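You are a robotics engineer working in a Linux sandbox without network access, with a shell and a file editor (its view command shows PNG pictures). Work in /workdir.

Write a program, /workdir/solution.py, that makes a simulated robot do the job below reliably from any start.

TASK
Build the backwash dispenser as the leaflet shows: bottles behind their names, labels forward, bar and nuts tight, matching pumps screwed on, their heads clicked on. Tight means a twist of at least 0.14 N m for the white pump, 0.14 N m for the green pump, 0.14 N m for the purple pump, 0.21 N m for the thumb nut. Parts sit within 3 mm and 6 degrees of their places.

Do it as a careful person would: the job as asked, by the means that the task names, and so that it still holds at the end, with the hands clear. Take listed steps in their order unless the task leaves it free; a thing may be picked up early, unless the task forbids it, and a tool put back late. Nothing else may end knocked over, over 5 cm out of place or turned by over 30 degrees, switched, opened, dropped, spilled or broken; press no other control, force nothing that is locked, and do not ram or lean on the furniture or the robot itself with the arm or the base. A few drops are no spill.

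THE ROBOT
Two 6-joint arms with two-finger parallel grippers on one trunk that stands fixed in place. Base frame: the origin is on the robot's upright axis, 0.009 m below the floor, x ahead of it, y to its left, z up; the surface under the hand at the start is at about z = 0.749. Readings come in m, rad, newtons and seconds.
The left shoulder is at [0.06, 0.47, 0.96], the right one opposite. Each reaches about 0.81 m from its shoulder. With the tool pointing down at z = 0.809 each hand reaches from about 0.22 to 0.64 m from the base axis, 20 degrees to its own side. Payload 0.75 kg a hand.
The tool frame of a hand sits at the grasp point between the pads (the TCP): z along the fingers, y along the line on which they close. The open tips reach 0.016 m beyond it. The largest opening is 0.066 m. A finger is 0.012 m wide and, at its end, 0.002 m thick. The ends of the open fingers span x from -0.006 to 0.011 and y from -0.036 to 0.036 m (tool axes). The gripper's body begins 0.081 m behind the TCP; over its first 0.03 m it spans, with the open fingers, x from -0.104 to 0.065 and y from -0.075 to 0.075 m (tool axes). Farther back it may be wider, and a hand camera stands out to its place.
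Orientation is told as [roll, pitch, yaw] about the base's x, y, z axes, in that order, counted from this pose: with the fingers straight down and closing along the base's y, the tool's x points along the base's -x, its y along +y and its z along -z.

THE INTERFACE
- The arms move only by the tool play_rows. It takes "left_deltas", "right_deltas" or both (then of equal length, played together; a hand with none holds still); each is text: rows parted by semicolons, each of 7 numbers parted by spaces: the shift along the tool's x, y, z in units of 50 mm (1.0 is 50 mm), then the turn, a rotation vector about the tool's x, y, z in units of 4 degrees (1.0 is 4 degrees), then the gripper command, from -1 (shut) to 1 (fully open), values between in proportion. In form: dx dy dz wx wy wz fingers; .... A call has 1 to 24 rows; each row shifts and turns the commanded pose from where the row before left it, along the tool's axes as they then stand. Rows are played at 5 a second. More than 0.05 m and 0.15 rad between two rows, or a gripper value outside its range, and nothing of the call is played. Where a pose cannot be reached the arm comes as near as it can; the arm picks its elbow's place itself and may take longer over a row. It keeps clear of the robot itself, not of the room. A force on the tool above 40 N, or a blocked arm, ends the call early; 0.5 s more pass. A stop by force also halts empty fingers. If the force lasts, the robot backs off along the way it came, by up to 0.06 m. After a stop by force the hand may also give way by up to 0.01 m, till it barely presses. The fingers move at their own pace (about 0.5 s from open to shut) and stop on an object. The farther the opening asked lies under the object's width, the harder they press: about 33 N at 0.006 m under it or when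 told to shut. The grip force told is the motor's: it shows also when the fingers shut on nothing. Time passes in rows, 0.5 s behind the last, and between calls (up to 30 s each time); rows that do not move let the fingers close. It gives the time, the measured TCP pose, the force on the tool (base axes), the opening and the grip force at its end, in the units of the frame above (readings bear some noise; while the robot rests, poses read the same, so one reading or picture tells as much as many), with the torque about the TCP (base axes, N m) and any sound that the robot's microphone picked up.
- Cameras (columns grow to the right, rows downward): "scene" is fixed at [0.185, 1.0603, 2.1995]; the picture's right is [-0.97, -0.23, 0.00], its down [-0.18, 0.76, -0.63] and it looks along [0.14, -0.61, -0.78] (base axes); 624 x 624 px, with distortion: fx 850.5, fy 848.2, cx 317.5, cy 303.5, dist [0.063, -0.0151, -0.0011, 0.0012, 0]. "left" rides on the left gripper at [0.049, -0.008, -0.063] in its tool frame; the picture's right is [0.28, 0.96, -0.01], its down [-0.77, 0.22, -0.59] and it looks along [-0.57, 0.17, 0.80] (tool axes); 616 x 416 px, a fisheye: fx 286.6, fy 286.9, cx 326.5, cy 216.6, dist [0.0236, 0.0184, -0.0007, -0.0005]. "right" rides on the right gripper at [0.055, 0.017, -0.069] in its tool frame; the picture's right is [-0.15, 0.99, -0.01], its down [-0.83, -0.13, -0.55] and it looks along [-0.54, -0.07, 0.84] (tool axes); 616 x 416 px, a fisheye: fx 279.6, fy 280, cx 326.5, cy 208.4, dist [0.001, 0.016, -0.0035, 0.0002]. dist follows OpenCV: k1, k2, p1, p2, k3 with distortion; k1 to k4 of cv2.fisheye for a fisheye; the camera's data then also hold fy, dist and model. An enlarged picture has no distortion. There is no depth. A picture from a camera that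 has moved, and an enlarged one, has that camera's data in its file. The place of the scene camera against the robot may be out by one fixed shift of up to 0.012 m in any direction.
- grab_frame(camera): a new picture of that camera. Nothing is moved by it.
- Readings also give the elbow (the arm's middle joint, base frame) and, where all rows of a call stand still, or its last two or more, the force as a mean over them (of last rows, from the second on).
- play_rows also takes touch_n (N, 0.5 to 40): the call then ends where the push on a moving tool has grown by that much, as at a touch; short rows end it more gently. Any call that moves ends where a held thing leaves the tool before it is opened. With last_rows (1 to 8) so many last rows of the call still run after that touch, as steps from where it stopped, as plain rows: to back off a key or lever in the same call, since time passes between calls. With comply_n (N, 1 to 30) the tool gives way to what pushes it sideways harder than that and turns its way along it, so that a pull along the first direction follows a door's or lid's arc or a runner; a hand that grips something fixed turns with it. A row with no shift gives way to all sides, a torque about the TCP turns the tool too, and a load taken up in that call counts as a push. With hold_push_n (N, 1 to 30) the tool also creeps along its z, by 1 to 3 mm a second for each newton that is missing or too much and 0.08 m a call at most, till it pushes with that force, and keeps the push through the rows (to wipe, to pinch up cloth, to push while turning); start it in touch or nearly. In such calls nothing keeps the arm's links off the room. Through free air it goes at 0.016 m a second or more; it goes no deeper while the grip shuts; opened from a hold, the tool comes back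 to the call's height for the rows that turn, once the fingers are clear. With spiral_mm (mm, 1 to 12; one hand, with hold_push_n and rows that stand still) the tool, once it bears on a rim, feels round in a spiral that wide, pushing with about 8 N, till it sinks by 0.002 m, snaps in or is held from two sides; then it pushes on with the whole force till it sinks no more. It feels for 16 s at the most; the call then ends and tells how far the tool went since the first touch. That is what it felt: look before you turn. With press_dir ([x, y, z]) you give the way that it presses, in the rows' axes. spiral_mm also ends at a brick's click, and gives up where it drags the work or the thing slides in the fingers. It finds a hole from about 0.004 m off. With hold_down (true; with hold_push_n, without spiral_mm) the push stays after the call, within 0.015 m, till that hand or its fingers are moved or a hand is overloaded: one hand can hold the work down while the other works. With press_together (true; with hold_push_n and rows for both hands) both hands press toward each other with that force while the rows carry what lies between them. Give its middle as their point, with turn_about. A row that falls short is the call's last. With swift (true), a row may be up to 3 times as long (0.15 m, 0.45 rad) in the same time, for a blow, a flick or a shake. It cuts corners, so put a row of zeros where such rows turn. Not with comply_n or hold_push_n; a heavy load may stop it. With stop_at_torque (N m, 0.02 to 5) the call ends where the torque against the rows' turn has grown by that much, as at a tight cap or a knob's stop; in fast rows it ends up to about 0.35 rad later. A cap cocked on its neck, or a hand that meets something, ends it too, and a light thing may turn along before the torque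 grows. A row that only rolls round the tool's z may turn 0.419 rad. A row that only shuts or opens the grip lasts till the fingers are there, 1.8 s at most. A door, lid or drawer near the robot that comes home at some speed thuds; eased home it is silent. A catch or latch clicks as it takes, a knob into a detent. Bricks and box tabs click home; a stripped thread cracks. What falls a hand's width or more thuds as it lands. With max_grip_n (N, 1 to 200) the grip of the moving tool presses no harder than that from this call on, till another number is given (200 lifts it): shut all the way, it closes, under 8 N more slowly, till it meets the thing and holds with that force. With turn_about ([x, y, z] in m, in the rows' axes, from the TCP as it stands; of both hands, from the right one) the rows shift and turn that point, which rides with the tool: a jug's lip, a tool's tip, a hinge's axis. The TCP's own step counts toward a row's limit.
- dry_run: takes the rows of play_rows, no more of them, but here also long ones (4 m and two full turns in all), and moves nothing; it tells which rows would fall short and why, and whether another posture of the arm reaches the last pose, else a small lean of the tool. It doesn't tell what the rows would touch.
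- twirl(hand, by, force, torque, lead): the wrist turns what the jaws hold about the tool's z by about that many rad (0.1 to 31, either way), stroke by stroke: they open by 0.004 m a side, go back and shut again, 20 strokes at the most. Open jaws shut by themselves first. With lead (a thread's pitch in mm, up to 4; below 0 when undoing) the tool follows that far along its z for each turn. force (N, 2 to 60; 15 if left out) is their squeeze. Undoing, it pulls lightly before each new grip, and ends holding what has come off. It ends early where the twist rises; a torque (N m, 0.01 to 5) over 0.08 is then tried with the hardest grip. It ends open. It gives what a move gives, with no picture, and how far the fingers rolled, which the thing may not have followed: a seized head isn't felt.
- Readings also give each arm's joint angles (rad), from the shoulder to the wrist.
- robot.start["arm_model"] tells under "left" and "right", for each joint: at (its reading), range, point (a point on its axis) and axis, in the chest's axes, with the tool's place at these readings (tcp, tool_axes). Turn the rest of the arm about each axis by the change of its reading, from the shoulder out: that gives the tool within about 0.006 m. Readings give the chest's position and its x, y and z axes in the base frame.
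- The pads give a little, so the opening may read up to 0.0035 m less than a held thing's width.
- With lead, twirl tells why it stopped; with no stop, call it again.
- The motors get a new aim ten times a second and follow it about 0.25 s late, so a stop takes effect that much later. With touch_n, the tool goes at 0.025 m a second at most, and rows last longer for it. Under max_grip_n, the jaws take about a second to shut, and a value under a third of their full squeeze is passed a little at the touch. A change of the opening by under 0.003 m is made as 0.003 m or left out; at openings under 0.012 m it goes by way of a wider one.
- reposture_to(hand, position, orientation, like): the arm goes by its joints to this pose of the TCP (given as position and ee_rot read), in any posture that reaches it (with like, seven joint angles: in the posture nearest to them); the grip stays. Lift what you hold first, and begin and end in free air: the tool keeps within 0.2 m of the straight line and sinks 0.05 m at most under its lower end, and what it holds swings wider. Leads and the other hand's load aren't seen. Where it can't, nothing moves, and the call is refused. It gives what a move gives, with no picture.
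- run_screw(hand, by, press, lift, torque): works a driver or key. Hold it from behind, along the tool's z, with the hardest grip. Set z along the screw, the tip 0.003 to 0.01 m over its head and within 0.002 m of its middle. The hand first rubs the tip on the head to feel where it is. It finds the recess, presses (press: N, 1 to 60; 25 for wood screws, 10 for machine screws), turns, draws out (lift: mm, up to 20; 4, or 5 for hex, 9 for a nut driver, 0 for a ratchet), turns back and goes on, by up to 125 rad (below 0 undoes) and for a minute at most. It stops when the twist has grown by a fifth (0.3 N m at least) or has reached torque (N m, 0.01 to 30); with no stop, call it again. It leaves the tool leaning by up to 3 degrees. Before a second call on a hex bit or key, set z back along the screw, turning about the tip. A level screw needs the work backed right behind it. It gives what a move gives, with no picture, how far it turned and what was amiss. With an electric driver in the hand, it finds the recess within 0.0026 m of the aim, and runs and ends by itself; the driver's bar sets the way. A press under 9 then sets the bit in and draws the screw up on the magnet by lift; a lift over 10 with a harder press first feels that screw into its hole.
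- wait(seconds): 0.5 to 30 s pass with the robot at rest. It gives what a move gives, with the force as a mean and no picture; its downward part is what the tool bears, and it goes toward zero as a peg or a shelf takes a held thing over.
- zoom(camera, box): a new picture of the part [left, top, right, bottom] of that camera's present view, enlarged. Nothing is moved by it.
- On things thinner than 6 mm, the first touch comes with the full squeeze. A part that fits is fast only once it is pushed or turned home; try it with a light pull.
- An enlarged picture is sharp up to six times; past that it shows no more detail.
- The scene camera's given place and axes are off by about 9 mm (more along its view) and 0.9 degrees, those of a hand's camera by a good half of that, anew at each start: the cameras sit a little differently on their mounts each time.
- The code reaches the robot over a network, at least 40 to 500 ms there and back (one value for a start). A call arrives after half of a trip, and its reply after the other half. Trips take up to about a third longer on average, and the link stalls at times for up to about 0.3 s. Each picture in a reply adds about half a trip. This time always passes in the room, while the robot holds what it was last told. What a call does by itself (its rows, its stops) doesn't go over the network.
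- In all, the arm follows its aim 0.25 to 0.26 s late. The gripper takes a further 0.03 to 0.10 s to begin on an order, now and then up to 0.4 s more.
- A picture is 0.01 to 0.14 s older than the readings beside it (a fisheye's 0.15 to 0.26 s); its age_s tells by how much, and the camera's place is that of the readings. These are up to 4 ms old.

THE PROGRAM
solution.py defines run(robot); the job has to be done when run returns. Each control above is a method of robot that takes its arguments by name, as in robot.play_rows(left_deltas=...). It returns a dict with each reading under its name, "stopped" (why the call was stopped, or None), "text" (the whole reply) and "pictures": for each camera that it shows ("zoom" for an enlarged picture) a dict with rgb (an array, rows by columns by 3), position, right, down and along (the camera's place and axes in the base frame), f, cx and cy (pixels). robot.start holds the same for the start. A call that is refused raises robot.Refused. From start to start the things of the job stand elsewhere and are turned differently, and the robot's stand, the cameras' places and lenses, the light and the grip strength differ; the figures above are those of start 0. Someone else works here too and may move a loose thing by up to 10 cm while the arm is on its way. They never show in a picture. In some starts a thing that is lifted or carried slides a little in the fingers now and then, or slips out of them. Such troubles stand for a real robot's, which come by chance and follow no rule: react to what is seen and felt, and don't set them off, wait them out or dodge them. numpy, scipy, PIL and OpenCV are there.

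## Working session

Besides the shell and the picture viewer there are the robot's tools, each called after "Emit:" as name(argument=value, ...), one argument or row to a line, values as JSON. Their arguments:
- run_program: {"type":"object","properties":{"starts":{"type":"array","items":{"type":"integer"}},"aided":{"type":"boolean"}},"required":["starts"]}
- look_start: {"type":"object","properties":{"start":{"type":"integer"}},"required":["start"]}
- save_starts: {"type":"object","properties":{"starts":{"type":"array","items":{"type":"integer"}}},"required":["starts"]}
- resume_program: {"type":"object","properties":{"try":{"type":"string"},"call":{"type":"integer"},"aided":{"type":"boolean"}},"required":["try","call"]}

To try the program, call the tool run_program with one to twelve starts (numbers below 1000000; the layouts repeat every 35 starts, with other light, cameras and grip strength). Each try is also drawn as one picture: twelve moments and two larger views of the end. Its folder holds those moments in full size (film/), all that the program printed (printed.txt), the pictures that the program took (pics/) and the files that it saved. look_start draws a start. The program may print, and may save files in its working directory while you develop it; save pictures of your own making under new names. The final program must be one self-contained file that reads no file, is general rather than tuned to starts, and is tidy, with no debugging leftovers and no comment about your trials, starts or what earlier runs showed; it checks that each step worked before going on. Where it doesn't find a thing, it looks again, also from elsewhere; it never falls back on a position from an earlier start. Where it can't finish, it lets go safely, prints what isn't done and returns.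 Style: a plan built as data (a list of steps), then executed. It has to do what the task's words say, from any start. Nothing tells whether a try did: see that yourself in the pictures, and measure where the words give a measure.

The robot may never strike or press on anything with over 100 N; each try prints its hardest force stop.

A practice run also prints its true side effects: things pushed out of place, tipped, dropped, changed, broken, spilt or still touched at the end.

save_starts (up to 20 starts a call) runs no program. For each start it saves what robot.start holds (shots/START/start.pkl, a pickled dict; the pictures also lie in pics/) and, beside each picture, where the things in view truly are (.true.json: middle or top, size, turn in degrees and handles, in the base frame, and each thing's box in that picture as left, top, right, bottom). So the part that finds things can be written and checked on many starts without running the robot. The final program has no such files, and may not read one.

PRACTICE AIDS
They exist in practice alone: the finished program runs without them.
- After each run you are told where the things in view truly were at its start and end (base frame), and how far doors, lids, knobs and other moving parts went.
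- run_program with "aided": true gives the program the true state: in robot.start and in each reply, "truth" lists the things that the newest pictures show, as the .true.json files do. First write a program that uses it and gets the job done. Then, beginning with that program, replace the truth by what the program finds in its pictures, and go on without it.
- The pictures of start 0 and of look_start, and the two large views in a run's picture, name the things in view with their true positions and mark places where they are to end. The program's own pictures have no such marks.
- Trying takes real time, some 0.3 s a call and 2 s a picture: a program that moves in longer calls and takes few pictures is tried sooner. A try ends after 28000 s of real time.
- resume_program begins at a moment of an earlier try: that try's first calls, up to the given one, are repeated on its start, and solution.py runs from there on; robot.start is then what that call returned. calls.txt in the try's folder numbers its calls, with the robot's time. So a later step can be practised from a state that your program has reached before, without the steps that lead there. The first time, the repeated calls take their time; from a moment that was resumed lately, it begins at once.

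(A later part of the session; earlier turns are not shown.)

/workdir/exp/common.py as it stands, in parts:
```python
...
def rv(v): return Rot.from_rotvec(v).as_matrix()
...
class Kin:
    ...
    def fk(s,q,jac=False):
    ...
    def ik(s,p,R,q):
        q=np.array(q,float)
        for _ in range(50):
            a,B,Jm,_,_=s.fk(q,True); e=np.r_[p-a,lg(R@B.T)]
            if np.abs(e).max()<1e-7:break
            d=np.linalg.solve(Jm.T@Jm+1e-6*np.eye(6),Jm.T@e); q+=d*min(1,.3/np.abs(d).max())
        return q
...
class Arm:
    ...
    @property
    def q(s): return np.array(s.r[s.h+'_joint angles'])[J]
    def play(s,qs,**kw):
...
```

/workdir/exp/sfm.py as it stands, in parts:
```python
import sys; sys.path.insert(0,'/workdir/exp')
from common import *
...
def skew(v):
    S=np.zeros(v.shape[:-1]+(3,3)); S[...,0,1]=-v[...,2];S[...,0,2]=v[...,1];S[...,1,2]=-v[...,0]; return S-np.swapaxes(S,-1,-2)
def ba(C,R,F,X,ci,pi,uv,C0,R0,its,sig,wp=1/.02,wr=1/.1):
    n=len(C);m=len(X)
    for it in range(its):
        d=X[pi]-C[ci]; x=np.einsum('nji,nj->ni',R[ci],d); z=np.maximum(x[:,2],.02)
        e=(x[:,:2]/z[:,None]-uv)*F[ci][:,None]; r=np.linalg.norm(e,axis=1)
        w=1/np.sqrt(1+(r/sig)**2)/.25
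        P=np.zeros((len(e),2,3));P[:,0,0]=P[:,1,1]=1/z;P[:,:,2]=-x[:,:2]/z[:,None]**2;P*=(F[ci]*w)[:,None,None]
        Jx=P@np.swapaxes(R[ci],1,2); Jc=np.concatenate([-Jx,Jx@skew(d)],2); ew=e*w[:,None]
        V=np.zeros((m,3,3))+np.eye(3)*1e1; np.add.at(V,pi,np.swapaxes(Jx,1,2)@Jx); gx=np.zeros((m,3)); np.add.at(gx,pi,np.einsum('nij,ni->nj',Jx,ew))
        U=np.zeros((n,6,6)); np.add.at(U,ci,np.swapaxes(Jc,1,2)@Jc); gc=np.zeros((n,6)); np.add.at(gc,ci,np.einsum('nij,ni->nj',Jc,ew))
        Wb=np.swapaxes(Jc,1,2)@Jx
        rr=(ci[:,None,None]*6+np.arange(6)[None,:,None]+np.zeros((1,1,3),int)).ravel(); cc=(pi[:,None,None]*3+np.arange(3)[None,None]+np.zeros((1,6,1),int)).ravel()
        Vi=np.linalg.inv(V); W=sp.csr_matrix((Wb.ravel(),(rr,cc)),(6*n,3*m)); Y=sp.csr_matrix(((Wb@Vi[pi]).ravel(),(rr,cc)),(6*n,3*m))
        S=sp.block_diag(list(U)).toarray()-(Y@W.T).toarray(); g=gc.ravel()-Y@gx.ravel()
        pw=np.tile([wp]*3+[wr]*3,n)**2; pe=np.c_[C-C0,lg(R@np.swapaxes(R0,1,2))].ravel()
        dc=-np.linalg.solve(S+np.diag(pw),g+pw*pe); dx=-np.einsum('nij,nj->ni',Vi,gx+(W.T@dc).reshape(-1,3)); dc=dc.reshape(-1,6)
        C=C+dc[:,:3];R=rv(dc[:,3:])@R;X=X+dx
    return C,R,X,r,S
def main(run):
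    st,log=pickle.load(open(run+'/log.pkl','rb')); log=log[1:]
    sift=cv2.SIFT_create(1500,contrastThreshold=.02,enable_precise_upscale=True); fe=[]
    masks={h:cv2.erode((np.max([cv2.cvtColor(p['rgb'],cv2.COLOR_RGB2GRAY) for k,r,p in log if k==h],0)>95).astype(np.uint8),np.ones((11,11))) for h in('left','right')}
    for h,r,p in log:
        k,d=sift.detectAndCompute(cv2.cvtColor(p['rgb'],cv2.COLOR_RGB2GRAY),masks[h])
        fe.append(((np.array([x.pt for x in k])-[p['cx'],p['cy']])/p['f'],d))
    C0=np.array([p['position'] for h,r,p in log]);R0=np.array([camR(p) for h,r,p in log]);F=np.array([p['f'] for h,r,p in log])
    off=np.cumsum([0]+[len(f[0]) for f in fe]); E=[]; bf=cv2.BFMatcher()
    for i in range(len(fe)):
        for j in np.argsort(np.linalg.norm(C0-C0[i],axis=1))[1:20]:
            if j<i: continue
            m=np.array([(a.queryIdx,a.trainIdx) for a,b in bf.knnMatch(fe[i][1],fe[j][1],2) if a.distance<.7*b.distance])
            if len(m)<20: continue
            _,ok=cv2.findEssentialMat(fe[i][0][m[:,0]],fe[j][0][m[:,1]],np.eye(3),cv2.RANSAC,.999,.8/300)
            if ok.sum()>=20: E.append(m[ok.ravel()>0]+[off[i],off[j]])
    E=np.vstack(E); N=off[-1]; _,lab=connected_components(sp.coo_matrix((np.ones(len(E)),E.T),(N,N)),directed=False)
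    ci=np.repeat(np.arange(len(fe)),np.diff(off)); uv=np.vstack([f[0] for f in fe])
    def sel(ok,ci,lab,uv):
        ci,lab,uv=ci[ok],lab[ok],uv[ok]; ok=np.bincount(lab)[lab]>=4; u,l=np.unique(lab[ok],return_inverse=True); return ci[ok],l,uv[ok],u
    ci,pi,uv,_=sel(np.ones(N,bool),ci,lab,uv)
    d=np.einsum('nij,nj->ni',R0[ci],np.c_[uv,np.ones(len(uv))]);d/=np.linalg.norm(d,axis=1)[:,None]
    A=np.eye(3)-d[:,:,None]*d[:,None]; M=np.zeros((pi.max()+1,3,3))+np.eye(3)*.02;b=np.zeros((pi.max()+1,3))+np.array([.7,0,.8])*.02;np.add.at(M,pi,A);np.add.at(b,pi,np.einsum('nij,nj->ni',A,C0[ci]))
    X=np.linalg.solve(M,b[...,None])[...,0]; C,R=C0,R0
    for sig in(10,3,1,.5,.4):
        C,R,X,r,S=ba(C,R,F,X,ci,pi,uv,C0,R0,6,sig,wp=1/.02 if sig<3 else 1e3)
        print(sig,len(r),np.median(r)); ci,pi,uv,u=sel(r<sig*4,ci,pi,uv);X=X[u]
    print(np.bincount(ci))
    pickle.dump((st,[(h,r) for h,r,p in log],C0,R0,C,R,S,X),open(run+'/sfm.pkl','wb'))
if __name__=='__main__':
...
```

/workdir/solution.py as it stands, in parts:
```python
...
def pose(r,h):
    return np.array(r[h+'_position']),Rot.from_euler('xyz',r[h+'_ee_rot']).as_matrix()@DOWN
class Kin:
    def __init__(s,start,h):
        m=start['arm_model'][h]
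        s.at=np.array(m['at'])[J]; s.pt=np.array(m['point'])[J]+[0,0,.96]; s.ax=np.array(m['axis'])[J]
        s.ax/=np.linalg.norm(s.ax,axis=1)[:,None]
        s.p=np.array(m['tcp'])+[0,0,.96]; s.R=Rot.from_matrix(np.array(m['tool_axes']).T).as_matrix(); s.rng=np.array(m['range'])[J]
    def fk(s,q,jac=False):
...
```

```bash
cd /workdir && python3 - <<'EOF'
s=open('exp/sfm.py').read()
s=s.replace("C0,R0,C,R,S,X),open(run+'/sfm.pkl'","C0,R0,C,R,S,X,ci,pi,uv,F),open(run+'/sfm2.pkl'")
open('exp/sfm.py','w').write(s)
EOF
python3 exp/sfm.py runs/005_start{0,12,29} >/dev/null
cat > exp/fit2.py <<'EOF'
import sys; sys.path.insert(0,'/workdir/exp')
from common import *
from sfm import skew
import scipy.sparse as sp
np.set_printoptions(precision=1)
def grav(K,q):
    p,R,Jm,A,P=K.fk(q,True)
    cs=[(1,(P[1]+P[2])/2,1.5),(2,(P[2]+P[3])/2,1.0),(3,P[4],.5),(4,P[5],.4),(5,p-R[:,2]*.1,.7)]
    return np.array([sum(A[j]@np.cross(c-P[j],[0,0,-9.81*m]) for l,c,m in cs if l>=j) for j in range(6)])
groups=dict(off=[.05]*6,cam=[.005]*3+[.01]*3,grav=[.005]*6,gain=[.02]*6,back=[.005]*6,intr=[.02,.02,.02,.02,.02],link=[.003]*3,base=[.003]*3+[.01]*2)
sl={};k=0
for g,v in groups.items(): sl[g]=slice(k,k+len(v));k+=len(v)
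NP=k
def fit(run,use):
    st,log,C0,R0,C,R,S,X,ci,pi,uv,F=pickle.load(open(run+'/sfm2.pkl','rb')); n=len(log); m=len(X)
    K={h:Kin(st,h) for h in('left','right')}; side=np.array([h=='right' for h,r in log])*1
    Q=np.array([np.array(r[h+'_joint angles'])[J] for h,r in log]); G=np.array([grav(K[h],q) for (h,r),q in zip(log,Q)])
    D=np.sign(np.diff(Q,axis=0,prepend=Q[:1]))
    sg=np.concatenate([np.array(v) if g in use else np.array(v)*1e-5 for g,v in groups.items()]*2+[np.tile([.0002]*3+[.0006]*3,n)])
    x=np.zeros(2*NP+6*n)
    for it in range(14):
        C=np.zeros((n,3));R=np.zeros((n,3,3));T=np.zeros((n,11,len(x)));I=np.zeros((n,5))
        for i,(h,r) in enumerate(log):
            o=side[i]*NP;y=x[o:o+NP]; k=K[h]; dq=Q[i]-Q[side==side[i]].mean(0)
            p0,r0=k.fk(Q[i]); p1,R1,_,A,P=k.fk(Q[i]+y[sl['off']]+y[sl['grav']]*G[i]+y[sl['gain']]*dq+y[sl['back']]*D[i],True)
            L=np.array([P[2]-P[1],P[4]-P[2],P[1]-P[0]]);L/=np.linalg.norm(L,axis=1)[:,None]; L[2]=A[1]
            z=x[2*NP+6*i:][:6]; cm=y[sl['cam']]; b=y[sl['base']]; Bm=rv([b[3],b[4],0])
            c=p1+R1@(r0.T@(C0[i]-p0)+cm[:3])+y[sl['link']]@L
            C[i]=Bm@(c-P[0])+P[0]+b[:3]+z[:3]; R[i]=rv(z[3:])@Bm@R1@rv(cm[3:])@r0.T@R0[i]; I[i]=y[sl['intr']]
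            Jq=np.vstack([np.cross(A,C[i]-P).T,A.T]); t=T[i,:,o:o+NP]
            t[:6,sl['off']]=Jq;t[:6,sl['grav']]=Jq*G[i];t[:6,sl['gain']]=Jq*dq;t[:6,sl['back']]=Jq*D[i];t[:6,sl['cam']]=np.kron(np.eye(2),R1);t[6:,sl['intr']]=np.eye(5);t[:3,sl['link']]=L.T
            t[:6,sl['base']]=np.block([[np.eye(3),-skew(c-P[0])[:,:2]],[np.zeros((3,3)),np.eye(3)[:,:2]]])
            T[i,:6,2*NP+6*i:2*NP+6*i+6]=np.eye(6)
        d=X[pi]-C[ci]; xx=np.einsum('nji,nj->ni',R[ci],d); z=np.maximum(xx[:,2],.02)
        o=np.ones(len(uv)); Ji=np.stack([uv,np.c_[o,0*o],np.c_[0*o,o],uv*[0,1],uv*(uv**2).sum(1)[:,None]],2)
        e=(xx[:,:2]/z[:,None]+np.einsum('nij,nj->ni',Ji,I[ci])-uv)*F[ci][:,None]; r=np.linalg.norm(e,axis=1)
        sig=max(.4,2*np.median(r)); w=1/np.sqrt(1+(r/sig)**2)/(sig*.6)
        P=np.zeros((len(e),2,3));P[:,0,0]=P[:,1,1]=1/z;P[:,:,2]=-xx[:,:2]/z[:,None]**2;P*=(F[ci]*w)[:,None,None]
        Jx=P@np.swapaxes(R[ci],1,2); Jc=np.concatenate([-Jx,Jx@skew(d),Ji*(F[ci]*w)[:,None,None]],2); ew=e*w[:,None]
        V=np.zeros((m,3,3))+np.eye(3)*1e1; np.add.at(V,pi,np.swapaxes(Jx,1,2)@Jx); gx=np.zeros((m,3)); np.add.at(gx,pi,np.einsum('nij,ni->nj',Jx,ew))
        U=np.zeros((n,11,11)); np.add.at(U,ci,np.swapaxes(Jc,1,2)@Jc); gc=np.zeros((n,11)); np.add.at(gc,ci,np.einsum('nij,ni->nj',Jc,ew))
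        Wb=np.swapaxes(Jc,1,2)@Jx
        rr=(ci[:,None,None]*11+np.arange(11)[None,:,None]+np.zeros((1,1,3),int)).ravel(); cc=(pi[:,None,None]*3+np.arange(3)[None,None]+np.zeros((1,11,1),int)).ravel()
        Vi=np.linalg.inv(V); W=sp.csr_matrix((Wb.ravel(),(rr,cc)),(11*n,3*m)); Y=sp.csr_matrix(((Wb@Vi[pi]).ravel(),(rr,cc)),(11*n,3*m))
        S=sp.block_diag(list(U)).toarray()-(Y@W.T).toarray(); g=gc.ravel()-Y@gx.ravel(); T=T.reshape(11*n,-1)*sg
        H=T.T@S@T+np.eye(len(x)); du=-np.linalg.solve(H,T.T@g+x/sg); x+=du*sg
        X=X-np.einsum('nij,nj->ni',Vi,gx+(W.T@(T@du)).reshape(-1,3))
    z=x[2*NP:].reshape(-1,6); sd=np.sqrt(np.diag(np.linalg.inv(H)))*sg
    print(run,use,'med %.4f'%np.median(r),'cost %.0f'%(np.log(1+(r/.4)**2).sum()/.36+((x/sg)**2).sum()),'res',z.std(0)*1e3)
    for o in(0,NP): print('   ',*[f'{g} {x[o:o+NP][sl[g]]*1e3}' for g in use])
    return sd
for run in sys.argv[1:]:
    for use in(['off','cam'],['off','cam','intr'],['off','cam','intr','grav'],['off','cam','intr','grav','back'],['off','cam','intr','grav','link','base']): sd=fit(run,use)
print('sd',*[f'{g} {sd[sl[g]]*1e3}' for g in use])
EOF
time python3 exp/fit2.py runs/005_start{0,12,29}
```

```text
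runs/005_start0 ['off', 'cam'] med 0.1754 cost 11643 res [0.2 0.2 0.1 0.7 0.7 0.7]
    off [ 32.   10.4  -1.9 -84.7   3.6 -18. ] cam [ 1.4 -5.2  0.1 -1.1 -4.6  2.7]
    off [ 23.6   2.8  12.1 -70.7  -8.9   8.3] cam [ 0.4  2.9 -2.7  2.4 12.1 -0.1]
runs/005_start0 ['off', 'cam', 'intr'] med 0.1720 cost 11493 res [0.2 0.2 0.1 0.7 0.6 0.8]
    off [ 31.8  10.6  -1.8 -84.1   3.9 -18.2] cam [ 2.2 -5.6 -0.9 -1.  -5.2  2.9] intr [ 4.2 -0.6  0.   0.   2.3]
    off [ 24.2   2.1  13.4 -70.1 -10.    8.5] cam [ 1.9  3.2 -4.3  1.9 10.9 -0.5] intr [ 7.4  1.1 -0.1  0.2  2.9]
runs/005_start0 ['off', 'cam', 'intr', 'grav'] med 0.1712 cost 11367 res [0.2 0.1 0.1 0.6 0.4 0.8]
    off [ 30.7   9.5   1.9 -83.8   2.3 -17.6] cam [ 2.1 -5.4  0.1 -0.  -4.2  2.9] intr [ 4.4 -0.4 -0.4  0.   2.5] grav [ 0.   0.1 -0.2  4.4  3.9  0. ]
    off [ 24.9   6.9   2.1 -69.2 -11.2   8.9] cam [ 1.4  3.  -2.4  1.3 12.  -0.2] intr [ 6.   0.5 -1.2  0.2  2.7] grav [ 0.  -0.1  1.8  1.8 -0.   0. ]
runs/005_start0 ['off', 'cam', 'intr', 'grav', 'back'] med 0.1712 cost 11338 res [0.2 0.1 0.1 0.6 0.4 0.8]
    off [ 30.2   9.3   2.4 -83.9   2.4 -17.8] cam [ 2.2 -5.3  0.1 -0.2 -4.3  2.8] intr [ 4.6 -0.4 -0.4  0.   2.6] grav [ 0.   0.2 -0.3  4.2  4.1  0. ] back [ 0.1 -0.   0.2 -0.   0.1  0.3]
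    off [ 25.1   8.1   3.7 -69.2 -11.5   8.9] cam [ 1.3  2.9 -2.4  1.5 12.  -0.2] intr [ 6.   0.4 -1.2  0.2  2.7] grav [ 0.  -0.2  1.3  1.9  0.1  0. ] back [-0.3  0.2  0.7  0.1  0.2 -0. ]
runs/005_start0 ['off', 'cam', 'intr', 'grav', 'link', 'base'] med 0.1691 cost 11121 res [0.1 0.1 0.1 0.3 0.3 0.5]
    off [ 27.5  -0.9   5.4 -83.9   5.  -22. ] cam [ 2.6 -5.4 -1.1 -0.4 -5.9  0.4] intr [ 3.7 -0.2 -0.6 -0.1  1.7] grav [ 0.   0.2 -0.4  0.3  0.  -0. ] link [ 0.8  1.  -0.4] base [-0.  -1.3 -0.4  5.8  2.7]
    off [ 21.3  -0.5   7.8 -69.6 -10.4   6.6] cam [ 1.7  1.8 -1.6  0.6 11.1 -0.5] intr [ 4.2 -0.3 -1.3 -0.2  1.9] grav [ 0.  -0.1  1.3  1.3 -0.1  0. ] link [0.9 0.6 0.8] base [ 0.   1.3  0.4 -2.2 -0.7]
runs/005_start12 ['off', 'cam'] med 0.2156 cost 21888 res [0.2 0.2 0.1 0.9 0.5 0.6]
    off [ 2.5  1.2 -4.1 -9.8 48.4 48.7] cam [-5.5 -4.3  5.9  4.1 -4.  -2.1]
    off [-16.   -4.4   3.4  51.1  37.9 -41.7] cam [-7.3 -1.8  2.3  0.6 -5.4 -3.1]
runs/005_start12 ['off', 'cam', 'intr'] med 0.2142 cost 21824 res [0.2 0.2 0.1 0.9 0.5 0.6]
    off [ 2.5  1.8 -4.5 -9.7 48.8 48.5] cam [-5.1 -4.8  5.2  4.4 -4.2 -2.1] intr [ 2.5 -1.1 -0.4 -0.   0.5]
    off [-15.7  -4.6   3.7  51.2  37.8 -41.7] cam [-7.  -1.9  2.4  0.4 -5.  -3. ] intr [ 1.  -0.4 -0.9 -0.1  0.2]
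runs/005_start12 ['off', 'cam', 'intr', 'grav'] med 0.2138 cost 21760 res [0.2 0.2 0.1 0.7 0.5 0.6]
    off [ 3.3  1.4 -1.  -9.7 49.  48.6] cam [-5.2 -4.8  5.   4.3 -4.4 -2.2] intr [ 2.5 -1.1 -0.3 -0.1  0.5] grav [ 0.  -0.  -0.7 -0.8  0.6  0. ]
    off [-15.9  -8.4  11.   50.8  38.3 -41.2] cam [-6.8 -1.8  1.7  0.1 -5.5 -3.3] intr [ 1.5 -0.1 -0.5 -0.1  0.4] grav [ 0.   0.2 -1.  -0.3 -1.1  0.1]
runs/005_start12 ['off', 'cam', 'intr', 'grav', 'back'] med 0.2140 cost 21720 res [0.2 0.2 0.1 0.7 0.6 0.6]
    off [ 3.4  1.   0.1 -9.7 49.2 48.6] cam [-5.1 -4.8  5.   4.2 -4.5 -2.1] intr [ 3.  -1.1 -0.3 -0.1  0.7] grav [ 0.   0.  -0.9 -1.2  0.4  0. ] back [ 0.1 -0.1 -0.1 -0.3 -0.3 -0.1]
    off [-15.8  -8.9   9.6  50.7  37.8 -41.4] cam [-6.9 -1.7  1.7 -0.2 -5.5 -3. ] intr [ 1.7 -0.1 -0.4 -0.1  0.5] grav [ 0.   0.2 -0.6 -0.6 -1.3  0.1] back [-0.2 -0.8 -1.  -0.2 -0.  -0.4]
runs/005_start12 ['off', 'cam', 'intr', 'grav', 'link', 'base'] med 0.2115 cost 21439 res [0.1 0.2 0.1 0.6 0.5 0.5]
    off [ 3.2  7.1 -3.3 -9.8 47.5 50.1] cam [-5.4 -5.   5.2  5.  -3.3 -2. ] intr [ 3.4 -1.4 -0.4  0.   1.3] grav [ 0.   0.  -0.3  2.4  1.8  0. ] link [-0.9 -0.9 -0.9] base [-0.1  0.6 -0.4 -2.3 -2.2]
    off [-10.9  -1.9   6.3  50.6  34.7 -42.1] cam [-7.2 -1.2  2.3  0.3 -4.2 -0.5] intr [ 3.   0.  -0.3  0.2  1.6] grav [ 0.   0.2 -0.2  1.4  0.8  0.1] link [-1.3 -0.7 -1.2] base [ 0.1 -0.6  0.4  5.4  0.3]
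runs/005_start29 ['off', 'cam'] med 0.1932 cost 11235 res [0.1 0.1 0.1 0.6 0.6 0.3]
    off [-8.2 -4.1 -1.5 28.3 20.6  6.8] cam [ 5.6  0.6 -8.9 -6.1  1.1 -1.4]
    off [  6.    1.3  -6.5 -23.6  29.3  -5.9] cam [-3.   1.8  2.6 -6.8 -1.5 -0.5]
runs/005_start29 ['off', 'cam', 'intr'] med 0.1935 cost 11171 res [0.1 0.1 0.1 0.6 0.6 0.3]
    off [-7.7 -4.  -1.5 28.5 20.4  6.8] cam [ 6.   0.1 -9.4 -5.7  0.9 -1.2] intr [ 2.6 -1.  -0.3  0.2  1.6]
    off [  5.7   1.3  -6.2 -23.4  29.4  -5.7] cam [-2.3  1.6  2.  -6.9 -1.8 -0.3] intr [ 2.7 -0.9 -0.1 -0.   0.7]
runs/005_start29 ['off', 'cam', 'intr', 'grav'] med 0.1926 cost 11144 res [0.1 0.1 0.1 0.5 0.6 0.3]
    off [-8.2 -6.6 -1.3 28.5 20.   6.7] cam [ 6.1  0.1 -9.3 -5.5  1.1 -1.3] intr [ 2.7 -0.9 -0.5  0.2  1.7] grav [ 0.   0.1  0.3  1.4  0.6 -0. ]
    off [  6.2   2.6  -5.  -23.2  29.   -5.6] cam [-2.3  1.6  2.1 -7.1 -1.7 -0.3] intr [ 2.8 -0.8 -0.1  0.   0.8] grav [ 0.  -0.  -0.3 -1.1  0.5 -0. ]
runs/005_start29 ['off', 'cam', 'intr', 'grav', 'back'] med 0.1923 cost 11122 res [0.1 0.1 0.1 0.5 0.5 0.3]
    off [-8.3 -7.  -1.4 28.5 20.1  6.6] cam [ 6.1  0.1 -9.4 -5.6  1.1 -1.4] intr [ 3.2 -1.  -0.5  0.2  1.8] grav [ 0.   0.2  0.3  1.1  0.  -0. ] back [-0.  -0.  -0.1 -0.4 -0.2 -0.4]
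    off [  6.2   2.4  -5.8 -23.2  28.7  -5.8] cam [-2.4  1.7  2.1 -7.2 -1.9 -0. ] intr [ 3.  -0.7  0.   0.   0.9] grav [ 0.  -0.  -0.2 -1.3  1.2 -0. ] back [-0.1 -0.3 -0.2 -0.2  0.3 -0.3]
runs/005_start29 ['off', 'cam', 'intr', 'grav', 'link', 'base'] med 0.1923 cost 11059 res [0.1 0.1 0.1 0.4 0.5 0.3]
    off [-5.8 -4.9 -1.5 28.2 19.6  7.1] cam [ 6.  -0.  -8.9 -6.   1.  -0.8] intr [ 3.1 -1.1 -0.5  0.2  1.8] grav [ 0.   0.1  0.1  1.5  1.4 -0. ] link [ 0.2 -0.1  0.4] base [ 0.   0.2  0.4 -3.7  3.3]
    off [  4.5   3.5  -1.3 -22.9  29.   -5.6] cam [-2.   1.8  1.  -7.5 -1.4 -0.1] intr [ 4.3 -0.8  0.5  0.3  1.7] grav [ 0.   0.1 -0.7  0.2  1.6 -0. ] link [-0.2 -0.1  0.6] base [-0.  -0.2 -0.4 -0.7 -4. ]
sd off [4.3 1.4 3.4 0.3 0.5 9.7] cam [0.3 0.6 0.5 0.3 0.4 9.7] intr [0.7 0.3 0.3 0.1 0.3] grav [5.  0.1 0.6 0.7 1.1 5. ] link [1.  1.  0.2] base [2.9 2.6 2.8 3.9 6.4]
real	0m30.604s
user	0m52.539s
sys	0m0.227s
```

```bash
cd /workdir && cat > /tmp/n.py <<'EOF'
import sys; sys.path.insert(0,'/workdir/exp')
from common import *
np.set_printoptions(precision=2)
st=pickle.load(open('shots/0/start.pkl','rb'));K=Kin(st,'left')
log=pickle.load(open('runs/004_start0/log.pkl','rb'))[:36]
E=[];T=[]
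for cp,cR,r in log:
    q=np.array(r['left_joint angles'])[J]; E.append(K.ik(cp,cR,q)-q); T.append(-K.fk(q,True)[2].T@np.r_[r['left_contact_force'],r['left_wrist_torque']])
E=np.array(E);T=np.array(T)
for j in range(6):
    a=np.polyfit(E[:,j],T[:,j],1); print(j,a,(np.polyval(a,E[:,j])-T[:,j]).std(),T[:,j].min(),T[:,j].max())
for run in sys.argv[1:]:
    st,log,*_=pickle.load(open(run+'/sfm.pkl','rb'))
    for hh in('left','right'):
        K=Kin(st,hh);E=[];T=[];Q=[]
        for h,r in log:
            if h!=hh: continue
            q=np.array(r[h+'_joint angles'])[J]; Q.append(q);E.append(r['qc']-q); T.append(-K.fk(q,True)[2].T@np.r_[r.get(h+'_mean force',r[h+'_contact_force']),r[h+'_wrist_torque']])
        E=np.array(E);T=np.array(T);V=np.diff(Q,axis=0,prepend=Q[:1])
        for j in range(6):
            a=np.polyfit(E[:,j],T[:,j],1); print(hh,j,a,'%.2f'%(np.polyval(a,E[:,j])-T[:,j]).std(),np.sort(T[V[:,j]>.03,j])[::3],np.sort(T[V[:,j]<-.03,j])[::3])
        if hh=='left' and run.endswith('t0'):
            for e,t,q in list(zip(E,T,Q))[:14]: print(np.round(K.fk(q,True)[2]@(e-t/[80,80,80,10,10,10])*1e3,1))
EOF
python3 /tmp/n.py runs/005_start{0,29}
```

```text
0 [51.91 -0.12] 0.20281526337499287 -0.4848721170398276 0.5095200460173339
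1 [-20.27  -0.69] 1.2801360036359333 -2.254567712730832 1.968242921868516
2 [334.63  -1.35] 1.3731112570472155 -4.1877295558031005 4.204909269628591
3 [13.73  0.09] 0.0985642521297523 -0.24969869513495394 0.20247847960265386
4 [-316.54   -1.39] 1.4810489035528114 -2.4950079783001953 2.989359437165878
5 [ 2.32 -0.01] 0.0220581053476194 -0.03110171594154511 0.05010468813397233
left 0 [-27.89   0.17] 0.94 [-2.4  -0.67 -0.09  0.47  1.32] [-1.23 -0.04  0.51  1.16]
left 1 [-25.85  -0.56] 1.05 [-2.59 -2.02 -0.77  2.06] [-1.86 -0.09  0.22  0.29]
left 2 [147.1    1.44] 2.60 [1.96 2.96 3.29 3.44 3.8 ] [-4.65 -4.1  -3.52 -2.55]
left 3 [7.27 0.04] 0.27 [-0.51 -0.19  0.18  0.67] [-0.32 -0.13  0.    0.19  0.19]
left 4 [5.75 0.04] 2.47 [-3.8  -3.27 -1.52  2.67] [-3.    1.    2.05  2.24]
left 5 [ 2.8  -0.02] 0.03 [-0.03 -0.02 -0.    0.04] [-0.08 -0.03 -0.02  0.  ]
[ -3.6  -3.9   0.   -6.3  25.8 -14.5]
[  25.    -8.8    9.7  -52.6 -106.5   57. ]
[ -36.     4.1  -12.4   47.7  148.3 -130.2]
[-59.2  21.8 -55.4 193.1 308.4 -53.2]
[  27.5  -37.7   35.  -184.3 -160.8  -36.8]
[-47.9  41.4 -51.3 257.4 276.  -19.4]
[  69.     6.5   11.9   38.  -344.3  137.4]
[  50.2  -22.1   39.9  -86.  -316.3  -58. ]
[-32.4  63.5 -53.7 401.9 229.2  76.6]
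[  51.3  -21.    33.9 -113.6 -257.3   45.7]
[ -6.9  55.9 -53.7 229.4 150.6 156.2]
[  52.4  -17.3   44.7 -146.6 -285.4   86.8]
[  8.3 -11.9  17.7 -58.  -57.2 -23.6]
[-60.7  53.4 -40.5 239.6 358.3 156.5]
right 0 [17.06  0.01] 0.58 [-0.68 -0.27  0.16  0.8 ] [-0.96 -0.43 -0.15  0.28]
right 1 [-11.19  -0.58] 0.71 [-2.11 -1.62 -0.72 -0.46  0.77] [-1.75 -0.12 -0.02  0.19]
right 2 [34.96 -0.39] 2.70 [2.2  2.32 2.95 3.2 ] [-3.67 -3.46 -2.79 -2.6  -1.04]
right 3 [-4.28  0.04] 0.18 [-0.23 -0.07  0.13  0.32] [-0.41 -0.08  0.04  0.14  0.19]
right 4 [12.83 -0.3 ] 2.04 [-3.06 -2.14 -1.53  0.27] [-3.51 -1.83  1.26  1.62  2.91]
right 5 [ 1.94 -0.01] 0.03 [-0.03  0.    0.01  0.02  0.05] [-0.06 -0.05 -0.04 -0.02]
left 0 [-36.83   0.16] 0.91 [-2.33 -0.63 -0.47 -0.13  1.27] [-0.85  0.26  0.54  1.09]
left 1 [-24.92  -0.77] 0.49 [-1.96 -1.58 -0.91 -0.61] [-1.39 -0.38 -0.21 -0.06]
left 2 [207.43   1.4 ] 2.07 [1.75 2.33 2.61 2.68] [-3.44 -3.26 -3.03 -2.72  1.17]
left 3 [8.82 0.1 ] 0.20 [-0.38 -0.08  0.07  0.45] [-0.27 -0.09 -0.03  0.07  0.17]
left 4 [-1.92 -0.12] 2.21 [-3.06 -2.61 -1.46  2.26] [-2.44  1.13  1.75  1.82]
left 5 [-1. -0.] 0.04 [-0.08 -0.01  0.01  0.03  0.04] [-0.07 -0.05 -0.01  0.03]
right 0 [29.53 -0.13] 0.55 [-0.54 -0.08  0.32  1.22] [-0.85 -0.57 -0.31  0.13]
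right 1 [-44.71  -0.87] 0.55 [-2.4  -1.62 -1.13 -0.88] [-0.31  0.03  0.15  0.37  0.82]
right 2 [228.69  -0.52] 2.24 [1.97 2.34 2.58 3.18 3.73] [-4.03 -3.57 -3.05 -2.96]
right 3 [-10.27   0.02] 0.20 [-0.29 -0.13 -0.05  0.2   0.42] [-0.46 -0.06  0.07  0.15]
right 4 [26.97 -0.18] 2.20 [-3.26 -2.37 -1.68  2.25] [-2.67  1.16  1.46  1.65]
right 5 [ 1.45 -0.01] 0.03 [-0.06 -0.01  0.01  0.03  0.03] [-0.06 -0.04 -0.02]
```

```bash
cd /workdir && mkdir -p src && cat > src/a_base.py <<'EOF'
"""Build the backwash dispenser: bottles, locking bar, thumb nuts, pumps and pump heads."""
import cv2
import numpy as np
import scipy.sparse as sparse
from scipy import ndimage
from scipy.sparse.csgraph import connected_components
from scipy.spatial.transform import Rotation

cv2.setNumThreads(1)

HANDS = ("left", "right")
SIDE = {"left": 1.0, "right": -1.0}
JOINTS = [0, 1, 3, 4, 5, 6]  # the six real joints among the seven readings
UP = np.array([0.0, 0.0, 1.0])
DOWN = np.diag([-1.0, 1.0, -1.0])  # tool axes with the fingers straight down
FULL_OPENING = 0.066


class Failed(Exception):
    """A step did not work."""


# ---------------------------------------------------------------- geometry

def rot(vector):
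    return cv2.Rodrigues(np.array(vector, float))[0]


def rotvec(matrix):
    return Rotation.from_matrix(matrix).as_rotvec()


def rot_z(angle):
    c, s = np.cos(angle), np.sin(angle)
    return np.array([[c, -s, 0.0], [s, c, 0.0], [0.0, 0.0, 1.0]])


def frame(position=(0, 0, 0), axes=None):
    pose = np.eye(4)
    pose[:3, 3] = position
    if axes is not None:
        pose[:3, :3] = axes
    return pose


def inverse(pose):
    return frame(-pose[:3, :3].T @ pose[:3, 3], pose[:3, :3].T)


def apply(pose, points):
    return np.asarray(points) @ pose[:3, :3].T + pose[:3, 3]


def shifted(pose, shift):
    return frame(pose[:3, 3] + shift, pose[:3, :3])


def nudged(pose, twist):
    """The pose shifted and turned about its own origin, in the outer axes."""
    return frame(pose[:3, 3] + twist[:3], rot(twist[3:]) @ pose[:3, :3])


def gap(pose, goal):
    """The twist that nudges pose onto goal."""
    return np.concatenate([goal[:3, 3] - pose[:3, 3], rotvec(goal[:3, :3] @ pose[:3, :3].T)])


def norm(v):
    return np.linalg.norm(v, axis=-1)


def unit(v):
    v = np.asarray(v, float)
    return v / np.maximum(norm(v), 1e-12)[..., None]


def wrap(angle, period=2 * np.pi):
    return (angle + period / 2) % period - period / 2


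def bearing(v):
    return np.arctan2(v[1], v[0])


def heading(angle):
    return np.array([np.cos(angle), np.sin(angle), 0.0])


def yaw_of(pose):
    return bearing(pose[:, 0])


def tilt_of(pose):
    return np.arccos(np.clip(pose[2, 2], -1, 1))


def skew(v):
    s = np.zeros(v.shape[:-1] + (3, 3))
    s[..., 0, 1], s[..., 0, 2], s[..., 1, 2] = -v[..., 2], v[..., 1], -v[..., 0]
    return s - np.swapaxes(s, -1, -2)


def orthonormal(matrix):
    u, _, vt = np.linalg.svd(matrix)
    return u @ vt


def camera_pose(picture):
    axes = np.array([picture["right"], picture["down"], picture["along"]], float).T
    return frame(picture["position"], orthonormal(axes))


class Chain:
    """Kinematics of one arm, from the robot's own arm model."""

    def __init__(self, start, hand):
        model = start["arm_model"][hand]
        chest = np.array([0.0, 0.0, round(start["chest position"][2], 3)])
        self.at = np.array(model["at"])[JOINTS]
        self.points = np.array(model["point"])[JOINTS] + chest
        self.axes = unit(np.array(model["axis"])[JOINTS])
        self.low, self.high = np.array(model["range"])[JOINTS].T
        self.tool = frame(model["tcp"] + chest, orthonormal(np.array(model["tool_axes"]).T))
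        self.shoulder = self.points[1]

    def links(self, q):
        """The tool's pose, and a point on and the direction of each joint's axis."""
        turn, shift = np.eye(3), np.zeros(3)
        points, axes = np.empty((6, 3)), np.empty((6, 3))
        for j, (point, axis) in enumerate(zip(self.points, self.axes)):
            points[j], axes[j] = turn @ point + shift, turn @ axis
            turn = turn @ rot(axis * (q[j] - self.at[j]))
            shift = points[j] - turn @ point
        return frame(shift, turn) @ self.tool, points, axes

    def pose(self, q):
        return self.links(q)[0]

    def jacobian(self, q):
        tool, points, axes = self.links(q)
        return tool, np.vstack([np.cross(axes, tool[:3, 3] - points).T, axes.T])

    def solve(self, goal, q):
        """The joint angles near q that reach goal, or None."""
        q = np.array(q, float)
        for _ in range(30):
            tool, jacobian = self.jacobian(q)
            error = gap(tool, goal)
            if np.abs(error).max() < 2e-6:
                return q
            step = np.linalg.solve(jacobian.T @ jacobian + 1e-6 * np.eye(6), jacobian.T @ error)
            q += step * min(1.0, 0.6 / np.abs(step).max())
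            q[2] = max(q[2], 0.1)
        return None
EOF
cat > /tmp/n.py <<'EOF'
import cv2,json,numpy as np
d='runs/003_start0/pics/'
for k in('002','003','006'):
    a,b=[cv2.imread(d+n+'_zoom.png',0).astype(np.float32) for n in('001',k)];A,B=[json.load(open(d+n+'_zoom.json')) for n in('001',k)]
    s=B['f']/A['f']; M=np.float32([[1/s,0,A['cx']-B['cx']/s],[0,1/s,A['cy']-B['cy']/s]])
    _,W=cv2.findTransformECC(cv2.GaussianBlur(b,(0,0),2),a,M.copy(),cv2.MOTION_AFFINE,(3,100,1e-7),None,3)
    print(s,(W-M)@[312,312,1],'expected if centre at .5:',.5/s-.5,np.diag(W)*s)
EOF
python3 /tmp/n.py
cat src/a_base.py > solution.py; cat >> solution.py <<'EOF'
import os
np.set_printoptions(precision=1,suppress=True,linewidth=200)
class Arm:
    def __init__(s,robot,h):
        s.robot,s.h=robot,h; s.K=Chain(robot.start,h); s.read(robot.start); s.slack=np.zeros(6); s.play_=np.zeros(6); s.sag=np.array([0,-.008,0,0,0,0])
    def read(s,r):
        h=s.h; s.r=r; q=np.array(r[h+'_joint angles'])[JOINTS]
        s.T=frame(r[h+'_position'],Rotation.from_euler('xyz',r[h+'_ee_rot']).as_matrix()@DOWN)
        T,Jm=s.K.jacobian(q); w=1/np.array([.00012]*3+[.0006]*3)
        A=Jm*w[:,None]; s.q=q+np.linalg.solve(A.T@A+np.eye(6)/.0006**2,A.T@(gap(T,s.T)*w))
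    def follow(s,qs,**kw):
        c=[s.q+s.sag+s.slack]; sl=s.slack.copy(); prev=s.q; q0=s.q
        for q in qs:
            sl=np.clip(sl+(q-prev)*s.play_/.0003,-s.play_,s.play_); c.append(q+s.sag+sl); prev=q
        P=[s.K.pose(x) for x in c]; rows=[]
        for a,b in zip(P,P[1:]):
            d=inverse(a)@b; rows.append(' '.join('%.5f'%v for v in np.r_[d[:3,3]/.05,np.degrees(rotvec(d[:3,:3]))/4,1]))
        for i in range(0,len(rows),24): s.read(s.robot.play_rows(**{s.h+'_deltas':';'.join(rows[i:i+24])},**kw))
        moved=np.abs(s.q-q0)>.0015
        s.slack=np.where(moved,sl,np.clip(sl+qs[-1]-s.q,-s.play_,s.play_))
    def to(s,q,n,rest=1):
        u=np.arange(1,n+1)/n; u=u**3*(10-15*u+6*u*u)
        s.follow([s.q+(q-s.q)*k for k in u]+[q]*rest)
def run(robot):
    print(os.getcwd(),os.path.exists('/workdir/src'))
    rng=np.random.default_rng(0)
    a=Arm(robot,'right'); q=a.K.solve(frame([.45,-.2,.98],DOWN),a.q); a.to(q,16)
    out=[]
    for sg in(1,-1,1,-1):
        g=a.q+sg*.07*np.array([1,1,-1,1,1,1]); a.to(g,6); out.append(np.abs(g-a.q)); print((g-a.q)*1e3)
    a.play_=np.mean(out[1:],0)/2; a.slack=-a.play_*np.array([1,1,-1,1,1,1])
    for k in range(7):
        G=frame([rng.uniform(.35,.5),rng.uniform(-.3,-.15),rng.uniform(.94,1.0)],rot_z(rng.uniform(-.5,.5))@DOWN); q=a.K.solve(G,a.q)
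        a.to(q,12); print('big',(q-a.q)*1e3,gap(a.T,G)*1e3)
        for i in range(3):
            a.to(q,2); print('   ',(q-a.q)*1e3,gap(a.T,G)*1e3)
        G=shifted(G,[0,0,-.02]); q=a.K.solve(G,a.q); a.to(q,5); print(' dn',(q-a.q)*1e3,gap(a.T,G)*1e3)
EOF
```

```text
2.1836087842426988 [-0.2221345  -0.27050073] expected if centre at .5: -0.27102125453602904 [0.99996   0.9999899]
2.1836087842426988 [-0.22918389 -0.22108774] expected if centre at .5: -0.27102125453602904 [0.9999339 1.0000095]
2.1803033733303145 [-0.14795571 -0.2151164 ] expected if centre at .5: -0.27067411530154506 [1.0002842 1.0002376]
```

Emit:
run_program(
  starts=[0],
)

```text
start 0: the program ran to its end; ended at 78 s after 40 calls; force stops 0; side effects: none; picture: runs/006_start0/film.png
truly, at the start (base frame, m): dispenser base middle [0.518, 0.0, 0.806], turned 124.0 degrees; white shampoo bottle middle [0.553, 0.294, 0.804], turned -109.0 degrees; green conditioner bottle middle [0.549, 0.153, 0.804], turned -88.0 degrees; purple toner bottle middle [0.638, 0.326, 0.804], turned -117.0 degrees; locking bar middle [0.46, 0.327, 0.765], turned 54.0 degrees; white pump middle [0.511, -0.311, 0.82], turned -93.0 degrees; white pump head middle [0.353, -0.396, 0.759], turned 76.0 degrees; green pump middle [0.494, -0.256, 0.82], turned -64.0 degrees; green pump head middle [0.293, -0.324, 0.759], turned -60.0 degrees; purple pump middle [0.529, -0.367, 0.82], turned -136.0 degrees; purple pump head middle [0.4, -0.267, 0.759], turned 116.0 degrees; thumb nut middle [0.314, -0.141, 0.756], turned -51.0 degrees; thumb nut middle [0.299, -0.248, 0.756], turned 93.0 degrees; pump stand middle [0.511, -0.311, 0.796], turned -73.0 degrees; bar rest middle [0.459, 0.333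, 0.756], turned -104.0 degrees
truly, at the end (base frame, m): dispenser base middle [0.518, 0.0, 0.806], turned 124.0 degrees; white shampoo bottle middle [0.553, 0.294, 0.804], turned -109.0 degrees; green conditioner bottle middle [0.549, 0.153, 0.804], turned -88.0 degrees; purple toner bottle middle [0.638, 0.326, 0.804], turned -117.0 degrees; locking bar middle [0.46, 0.327, 0.765], turned 54.0 degrees; white pump middle [0.511, -0.311, 0.82], turned -93.0 degrees; white pump head middle [0.353, -0.396, 0.759], turned 76.0 degrees; green pump middle [0.494, -0.256, 0.82], turned -64.0 degrees; green pump head middle [0.293, -0.324, 0.759], turned -60.0 degrees; purple pump middle [0.529, -0.367, 0.82], turned -136.0 degrees; purple pump head middle [0.4, -0.267, 0.759], turned 116.0 degrees; thumb nut middle [0.314, -0.141, 0.756], turned -51.0 degrees; thumb nut middle [0.299, -0.248, 0.756], turned 93.0 degrees; pump stand middle [0.511, -0.311, 0.796], turned -73.0 degrees; bar rest middle [0.459, 0.333, 0.756], turned -104.0 degrees
.1  43.8 -15.4  10.9   6.2   6.2]
[ -1.4 -42.3  13.4 -11.9  -6.   -3.8]
big [-0.9  5.7 -3.5  2.8  2.2  2.4] [ 0.4  0.4 -1.5  0.5  5.4 -3.5]
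    [  2.7 -10.8   9.1  -7.4  -4.6   1.1] [-1.3 -0.9  2.1 -2.4 -8.9  3.5]
    [-0.5  7.4 -6.1  3.5  2.4 -6.5] [ 0.9  1.1 -1.4  0.6  5.4  5.5]
    [ 0.2 -9.1  8.  -4.9 -4.4 10. ] [-0.6 -1.3  1.8 -2.3 -6.7 -8.5]
 dn [ 0.1 -1.6 -1.7  2.6 -0.8 -1.2] [ 0.4  0.8  1.1  4.4 -2.3  0.5]
big [-3.8  8.  -9.5  0.7  3.3 -4.7] [ 2.3 -0.5 -1.3 -0.5  1.9  0.5]
    [ 0.5  0.9 -2.   0.1  4.1  3. ] [-0.5  0.1  0.1 -2.6  2.5 -2.5]
    [ 1.4 -6.5 12.5 -2.7 -7.3 -0.6] [-1.1 -0.6 -0.4 -1.5 -2.4  2.5]
    [  1.5   8.4 -12.6   7.8   6.    4.4] [-0.2  2.7 -0.5  5.7  6.5 -2.5]
 dn [-0.6 -1.  -8.2  2.1  5.3 -4.7] [ 0.6  0.5  2.8  4.8 -3.   4.5]
big [ -1.7   0.9   8.6  -5.1 -10.3  -0.1] [ 1.4 -1.3 -2.9 -4.1 -3.4 -1.3]
    [-0.8  0.5 -6.6  8.   8.8 -5. ] [-0.9  0.8  1.9  4.3  7.9  3.7]
    [-0.2 -1.2 10.9 -3.  -7.6  3.1] [-0.2 -1.  -2.6 -4.1 -1.2 -3.3]
    [ 2.8 -2.5  1.6 -3.  -0.3  2.7] [-0.8  0.4  0.7 -1.9 -3.5  0.7]
 dn [ 0.   2.4 -8.9  2.6  4.9 -4. ] [0.6 1.2 1.5 2.7 0.8 3.7]
big [-0.   3.5  0.7 -9.4  3.7  2. ] [  0.   -2.1  -1.8 -11.4   3.8  -0.3]
    [ 0.3 -4.5 -4.2  4.7 -3.  -3.8] [ 0.9  1.5  3.2  9.8 -8.6  3.6]
    [ 0.7  0.7 12.9 -6.9 -2.7  4.2] [ -1.9  -2.   -4.2 -10.4   6.7  -3.4]
    [ 0.9 -1.6 -5.4  7.9  2.  -2.7] [ 0.1  2.1  2.4  9.2 -1.   1.7]
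 dn [-0.4 -2.6 -2.2 -6.8  1.5  9.3] [ 0.8 -1.4  1.9 -5.1 -5.7 -8.3]
big [ 0.   3.1  2.4 10.4 -0.1 -7. ] [-1.4  1.5 -2.1  5.9 10.6  5.7]
    [-0.3 -2.9  0.6 -3.1 -6.1  2.2] [ 1.3 -0.2  1.2  1.3 -9.1 -2.3]
    [-0.1  3.2 -0.6  2.6  0.8 -4.1] [-0.1  0.4 -1.3  0.4  5.   3.7]
    [-0.4 -0.8 -2.  -5.1  4.6  2.8] [ 0.3 -1.4  1.  -5.1 -1.6 -2.3]
 dn [ 2.1 -4.6  8.2  2.5 -7.2 -1.6] [-1.2  1.1 -0.1  2.9 -1.2  2.7]
big [-0.9 15.  -7.8 -5.   5.9 -1.9] [  1.8  -0.3  -2.9 -12.5   9.3   2.1]
    [-0.7 -7.3 -2.3  9.5  5.3  2.7] [-1.4  1.   3.2  9.9  1.5 -5.8]
    [  3.4   5.   12.   -7.2 -11.7  -0.5] [-0.7 -0.7 -5.3 -9.2  0.7  6.2]
    [  1.4  -2.5 -14.9   3.3   9.2   9.6] [ 1.3  2.2  5.2  6.8 -5.  -8.8]
 dn [ -6.3  -7.1   7.3  -0.5  -4.4 -10.7] [ 0.2 -2.6  0.4  2.4 -2.7  4.2]
big [ 2.4 -1.3  3.3 -0.  -2.3  6.4] [-0.8  0.8 -0.4  0.   0.  -4.2]
    [ 1.5 -1.3  3.4  2.2 -0.7 -2.7] [-1.2  0.7 -0.5  1.3  1.8  3.8]
    [-3.7  7.7 -9.1  0.3  5.2 -2.7] [ 1.9 -0.6 -0.7 -1.9  3.5 -1.2]
    [ 2.2 -7.   7.  -7.1 -2.6  3.6] [-0.9 -1.   0.9 -4.8 -5.9 -1.2]
 dn [ 0.8  0.6 -2.6  0.  -2.   1.6] [ 0.7  0.9  0.5  1.9 -3.5 -1.2]
```

```bash
cd /workdir && head -8 runs/006_start0/printed.txt
```

```text
/workdir/runs/006_start0 True
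[-2.2  2.4 -7.   6.  11.4  1.3]
[ -5.2 -46.3  21.1  -6.4 -13.5 -15.4]
[  3.1  43.8 -15.4  10.9   6.2   6.2]
[ -1.4 -42.3  13.4 -11.9  -6.   -3.8]
big [-0.9  5.7 -3.5  2.8  2.2  2.4] [ 0.4  0.4 -1.5  0.5  5.4 -3.5]
    [  2.7 -10.8   9.1  -7.4  -4.6   1.1] [-1.3 -0.9  2.1 -2.4 -8.9  3.5]
    [-0.5  7.4 -6.1  3.5  2.4 -6.5] [ 0.9  1.1 -1.4  0.6  5.4  5.5]
```

```bash
cd /workdir && python3 - <<'EOF'
s=open('solution.py').read()
s=s[:s.index('def run(')]+'''
def run(robot):
    rng=np.random.default_rng(0)
    a=Arm(robot,'right'); q=a.K.solve(frame([.45,-.2,.98],DOWN),a.q); a.to(q,16)
    def step(tw,n=1):
        R=a.T[:3,:3]; row=' '.join('%.5f'%v for v in np.r_[R.T@tw[:3]/.05/n,np.degrees(R.T@tw[3:])/4/n,1])
        a.read(robot.play_rows(right_deltas=';'.join([row]*n)))
    for k in range(8):
        G=frame([rng.uniform(.35,.52),rng.uniform(-.2,-.1),.88],rot_z(rng.uniform(-.5,.5))@DOWN); G[0,3]=min(G[0,3],.42); q=a.K.solve(shifted(G,[0,0,.07]),a.q)
        B=rot_z(-q[0]); a.to(q,12); o=[]
        z=.03; step(np.r_[0,0,-.04,0,0,0],4)
        for i in range(7):
            e=gap(a.T,G); o.append('%5.1f %5.1f|%3.0f'%(*(B@e[:3]*1e3)[:2],norm(e[3:])*1e3)); e[2]=-.003 if k%2 else 0; e[3:]*=.5 if i<2 else 0; step(e,2)
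        print(k%2,' ; '.join(o))
'''
open('solution.py','w').write(s)
EOF
```

```text
(no output)
```

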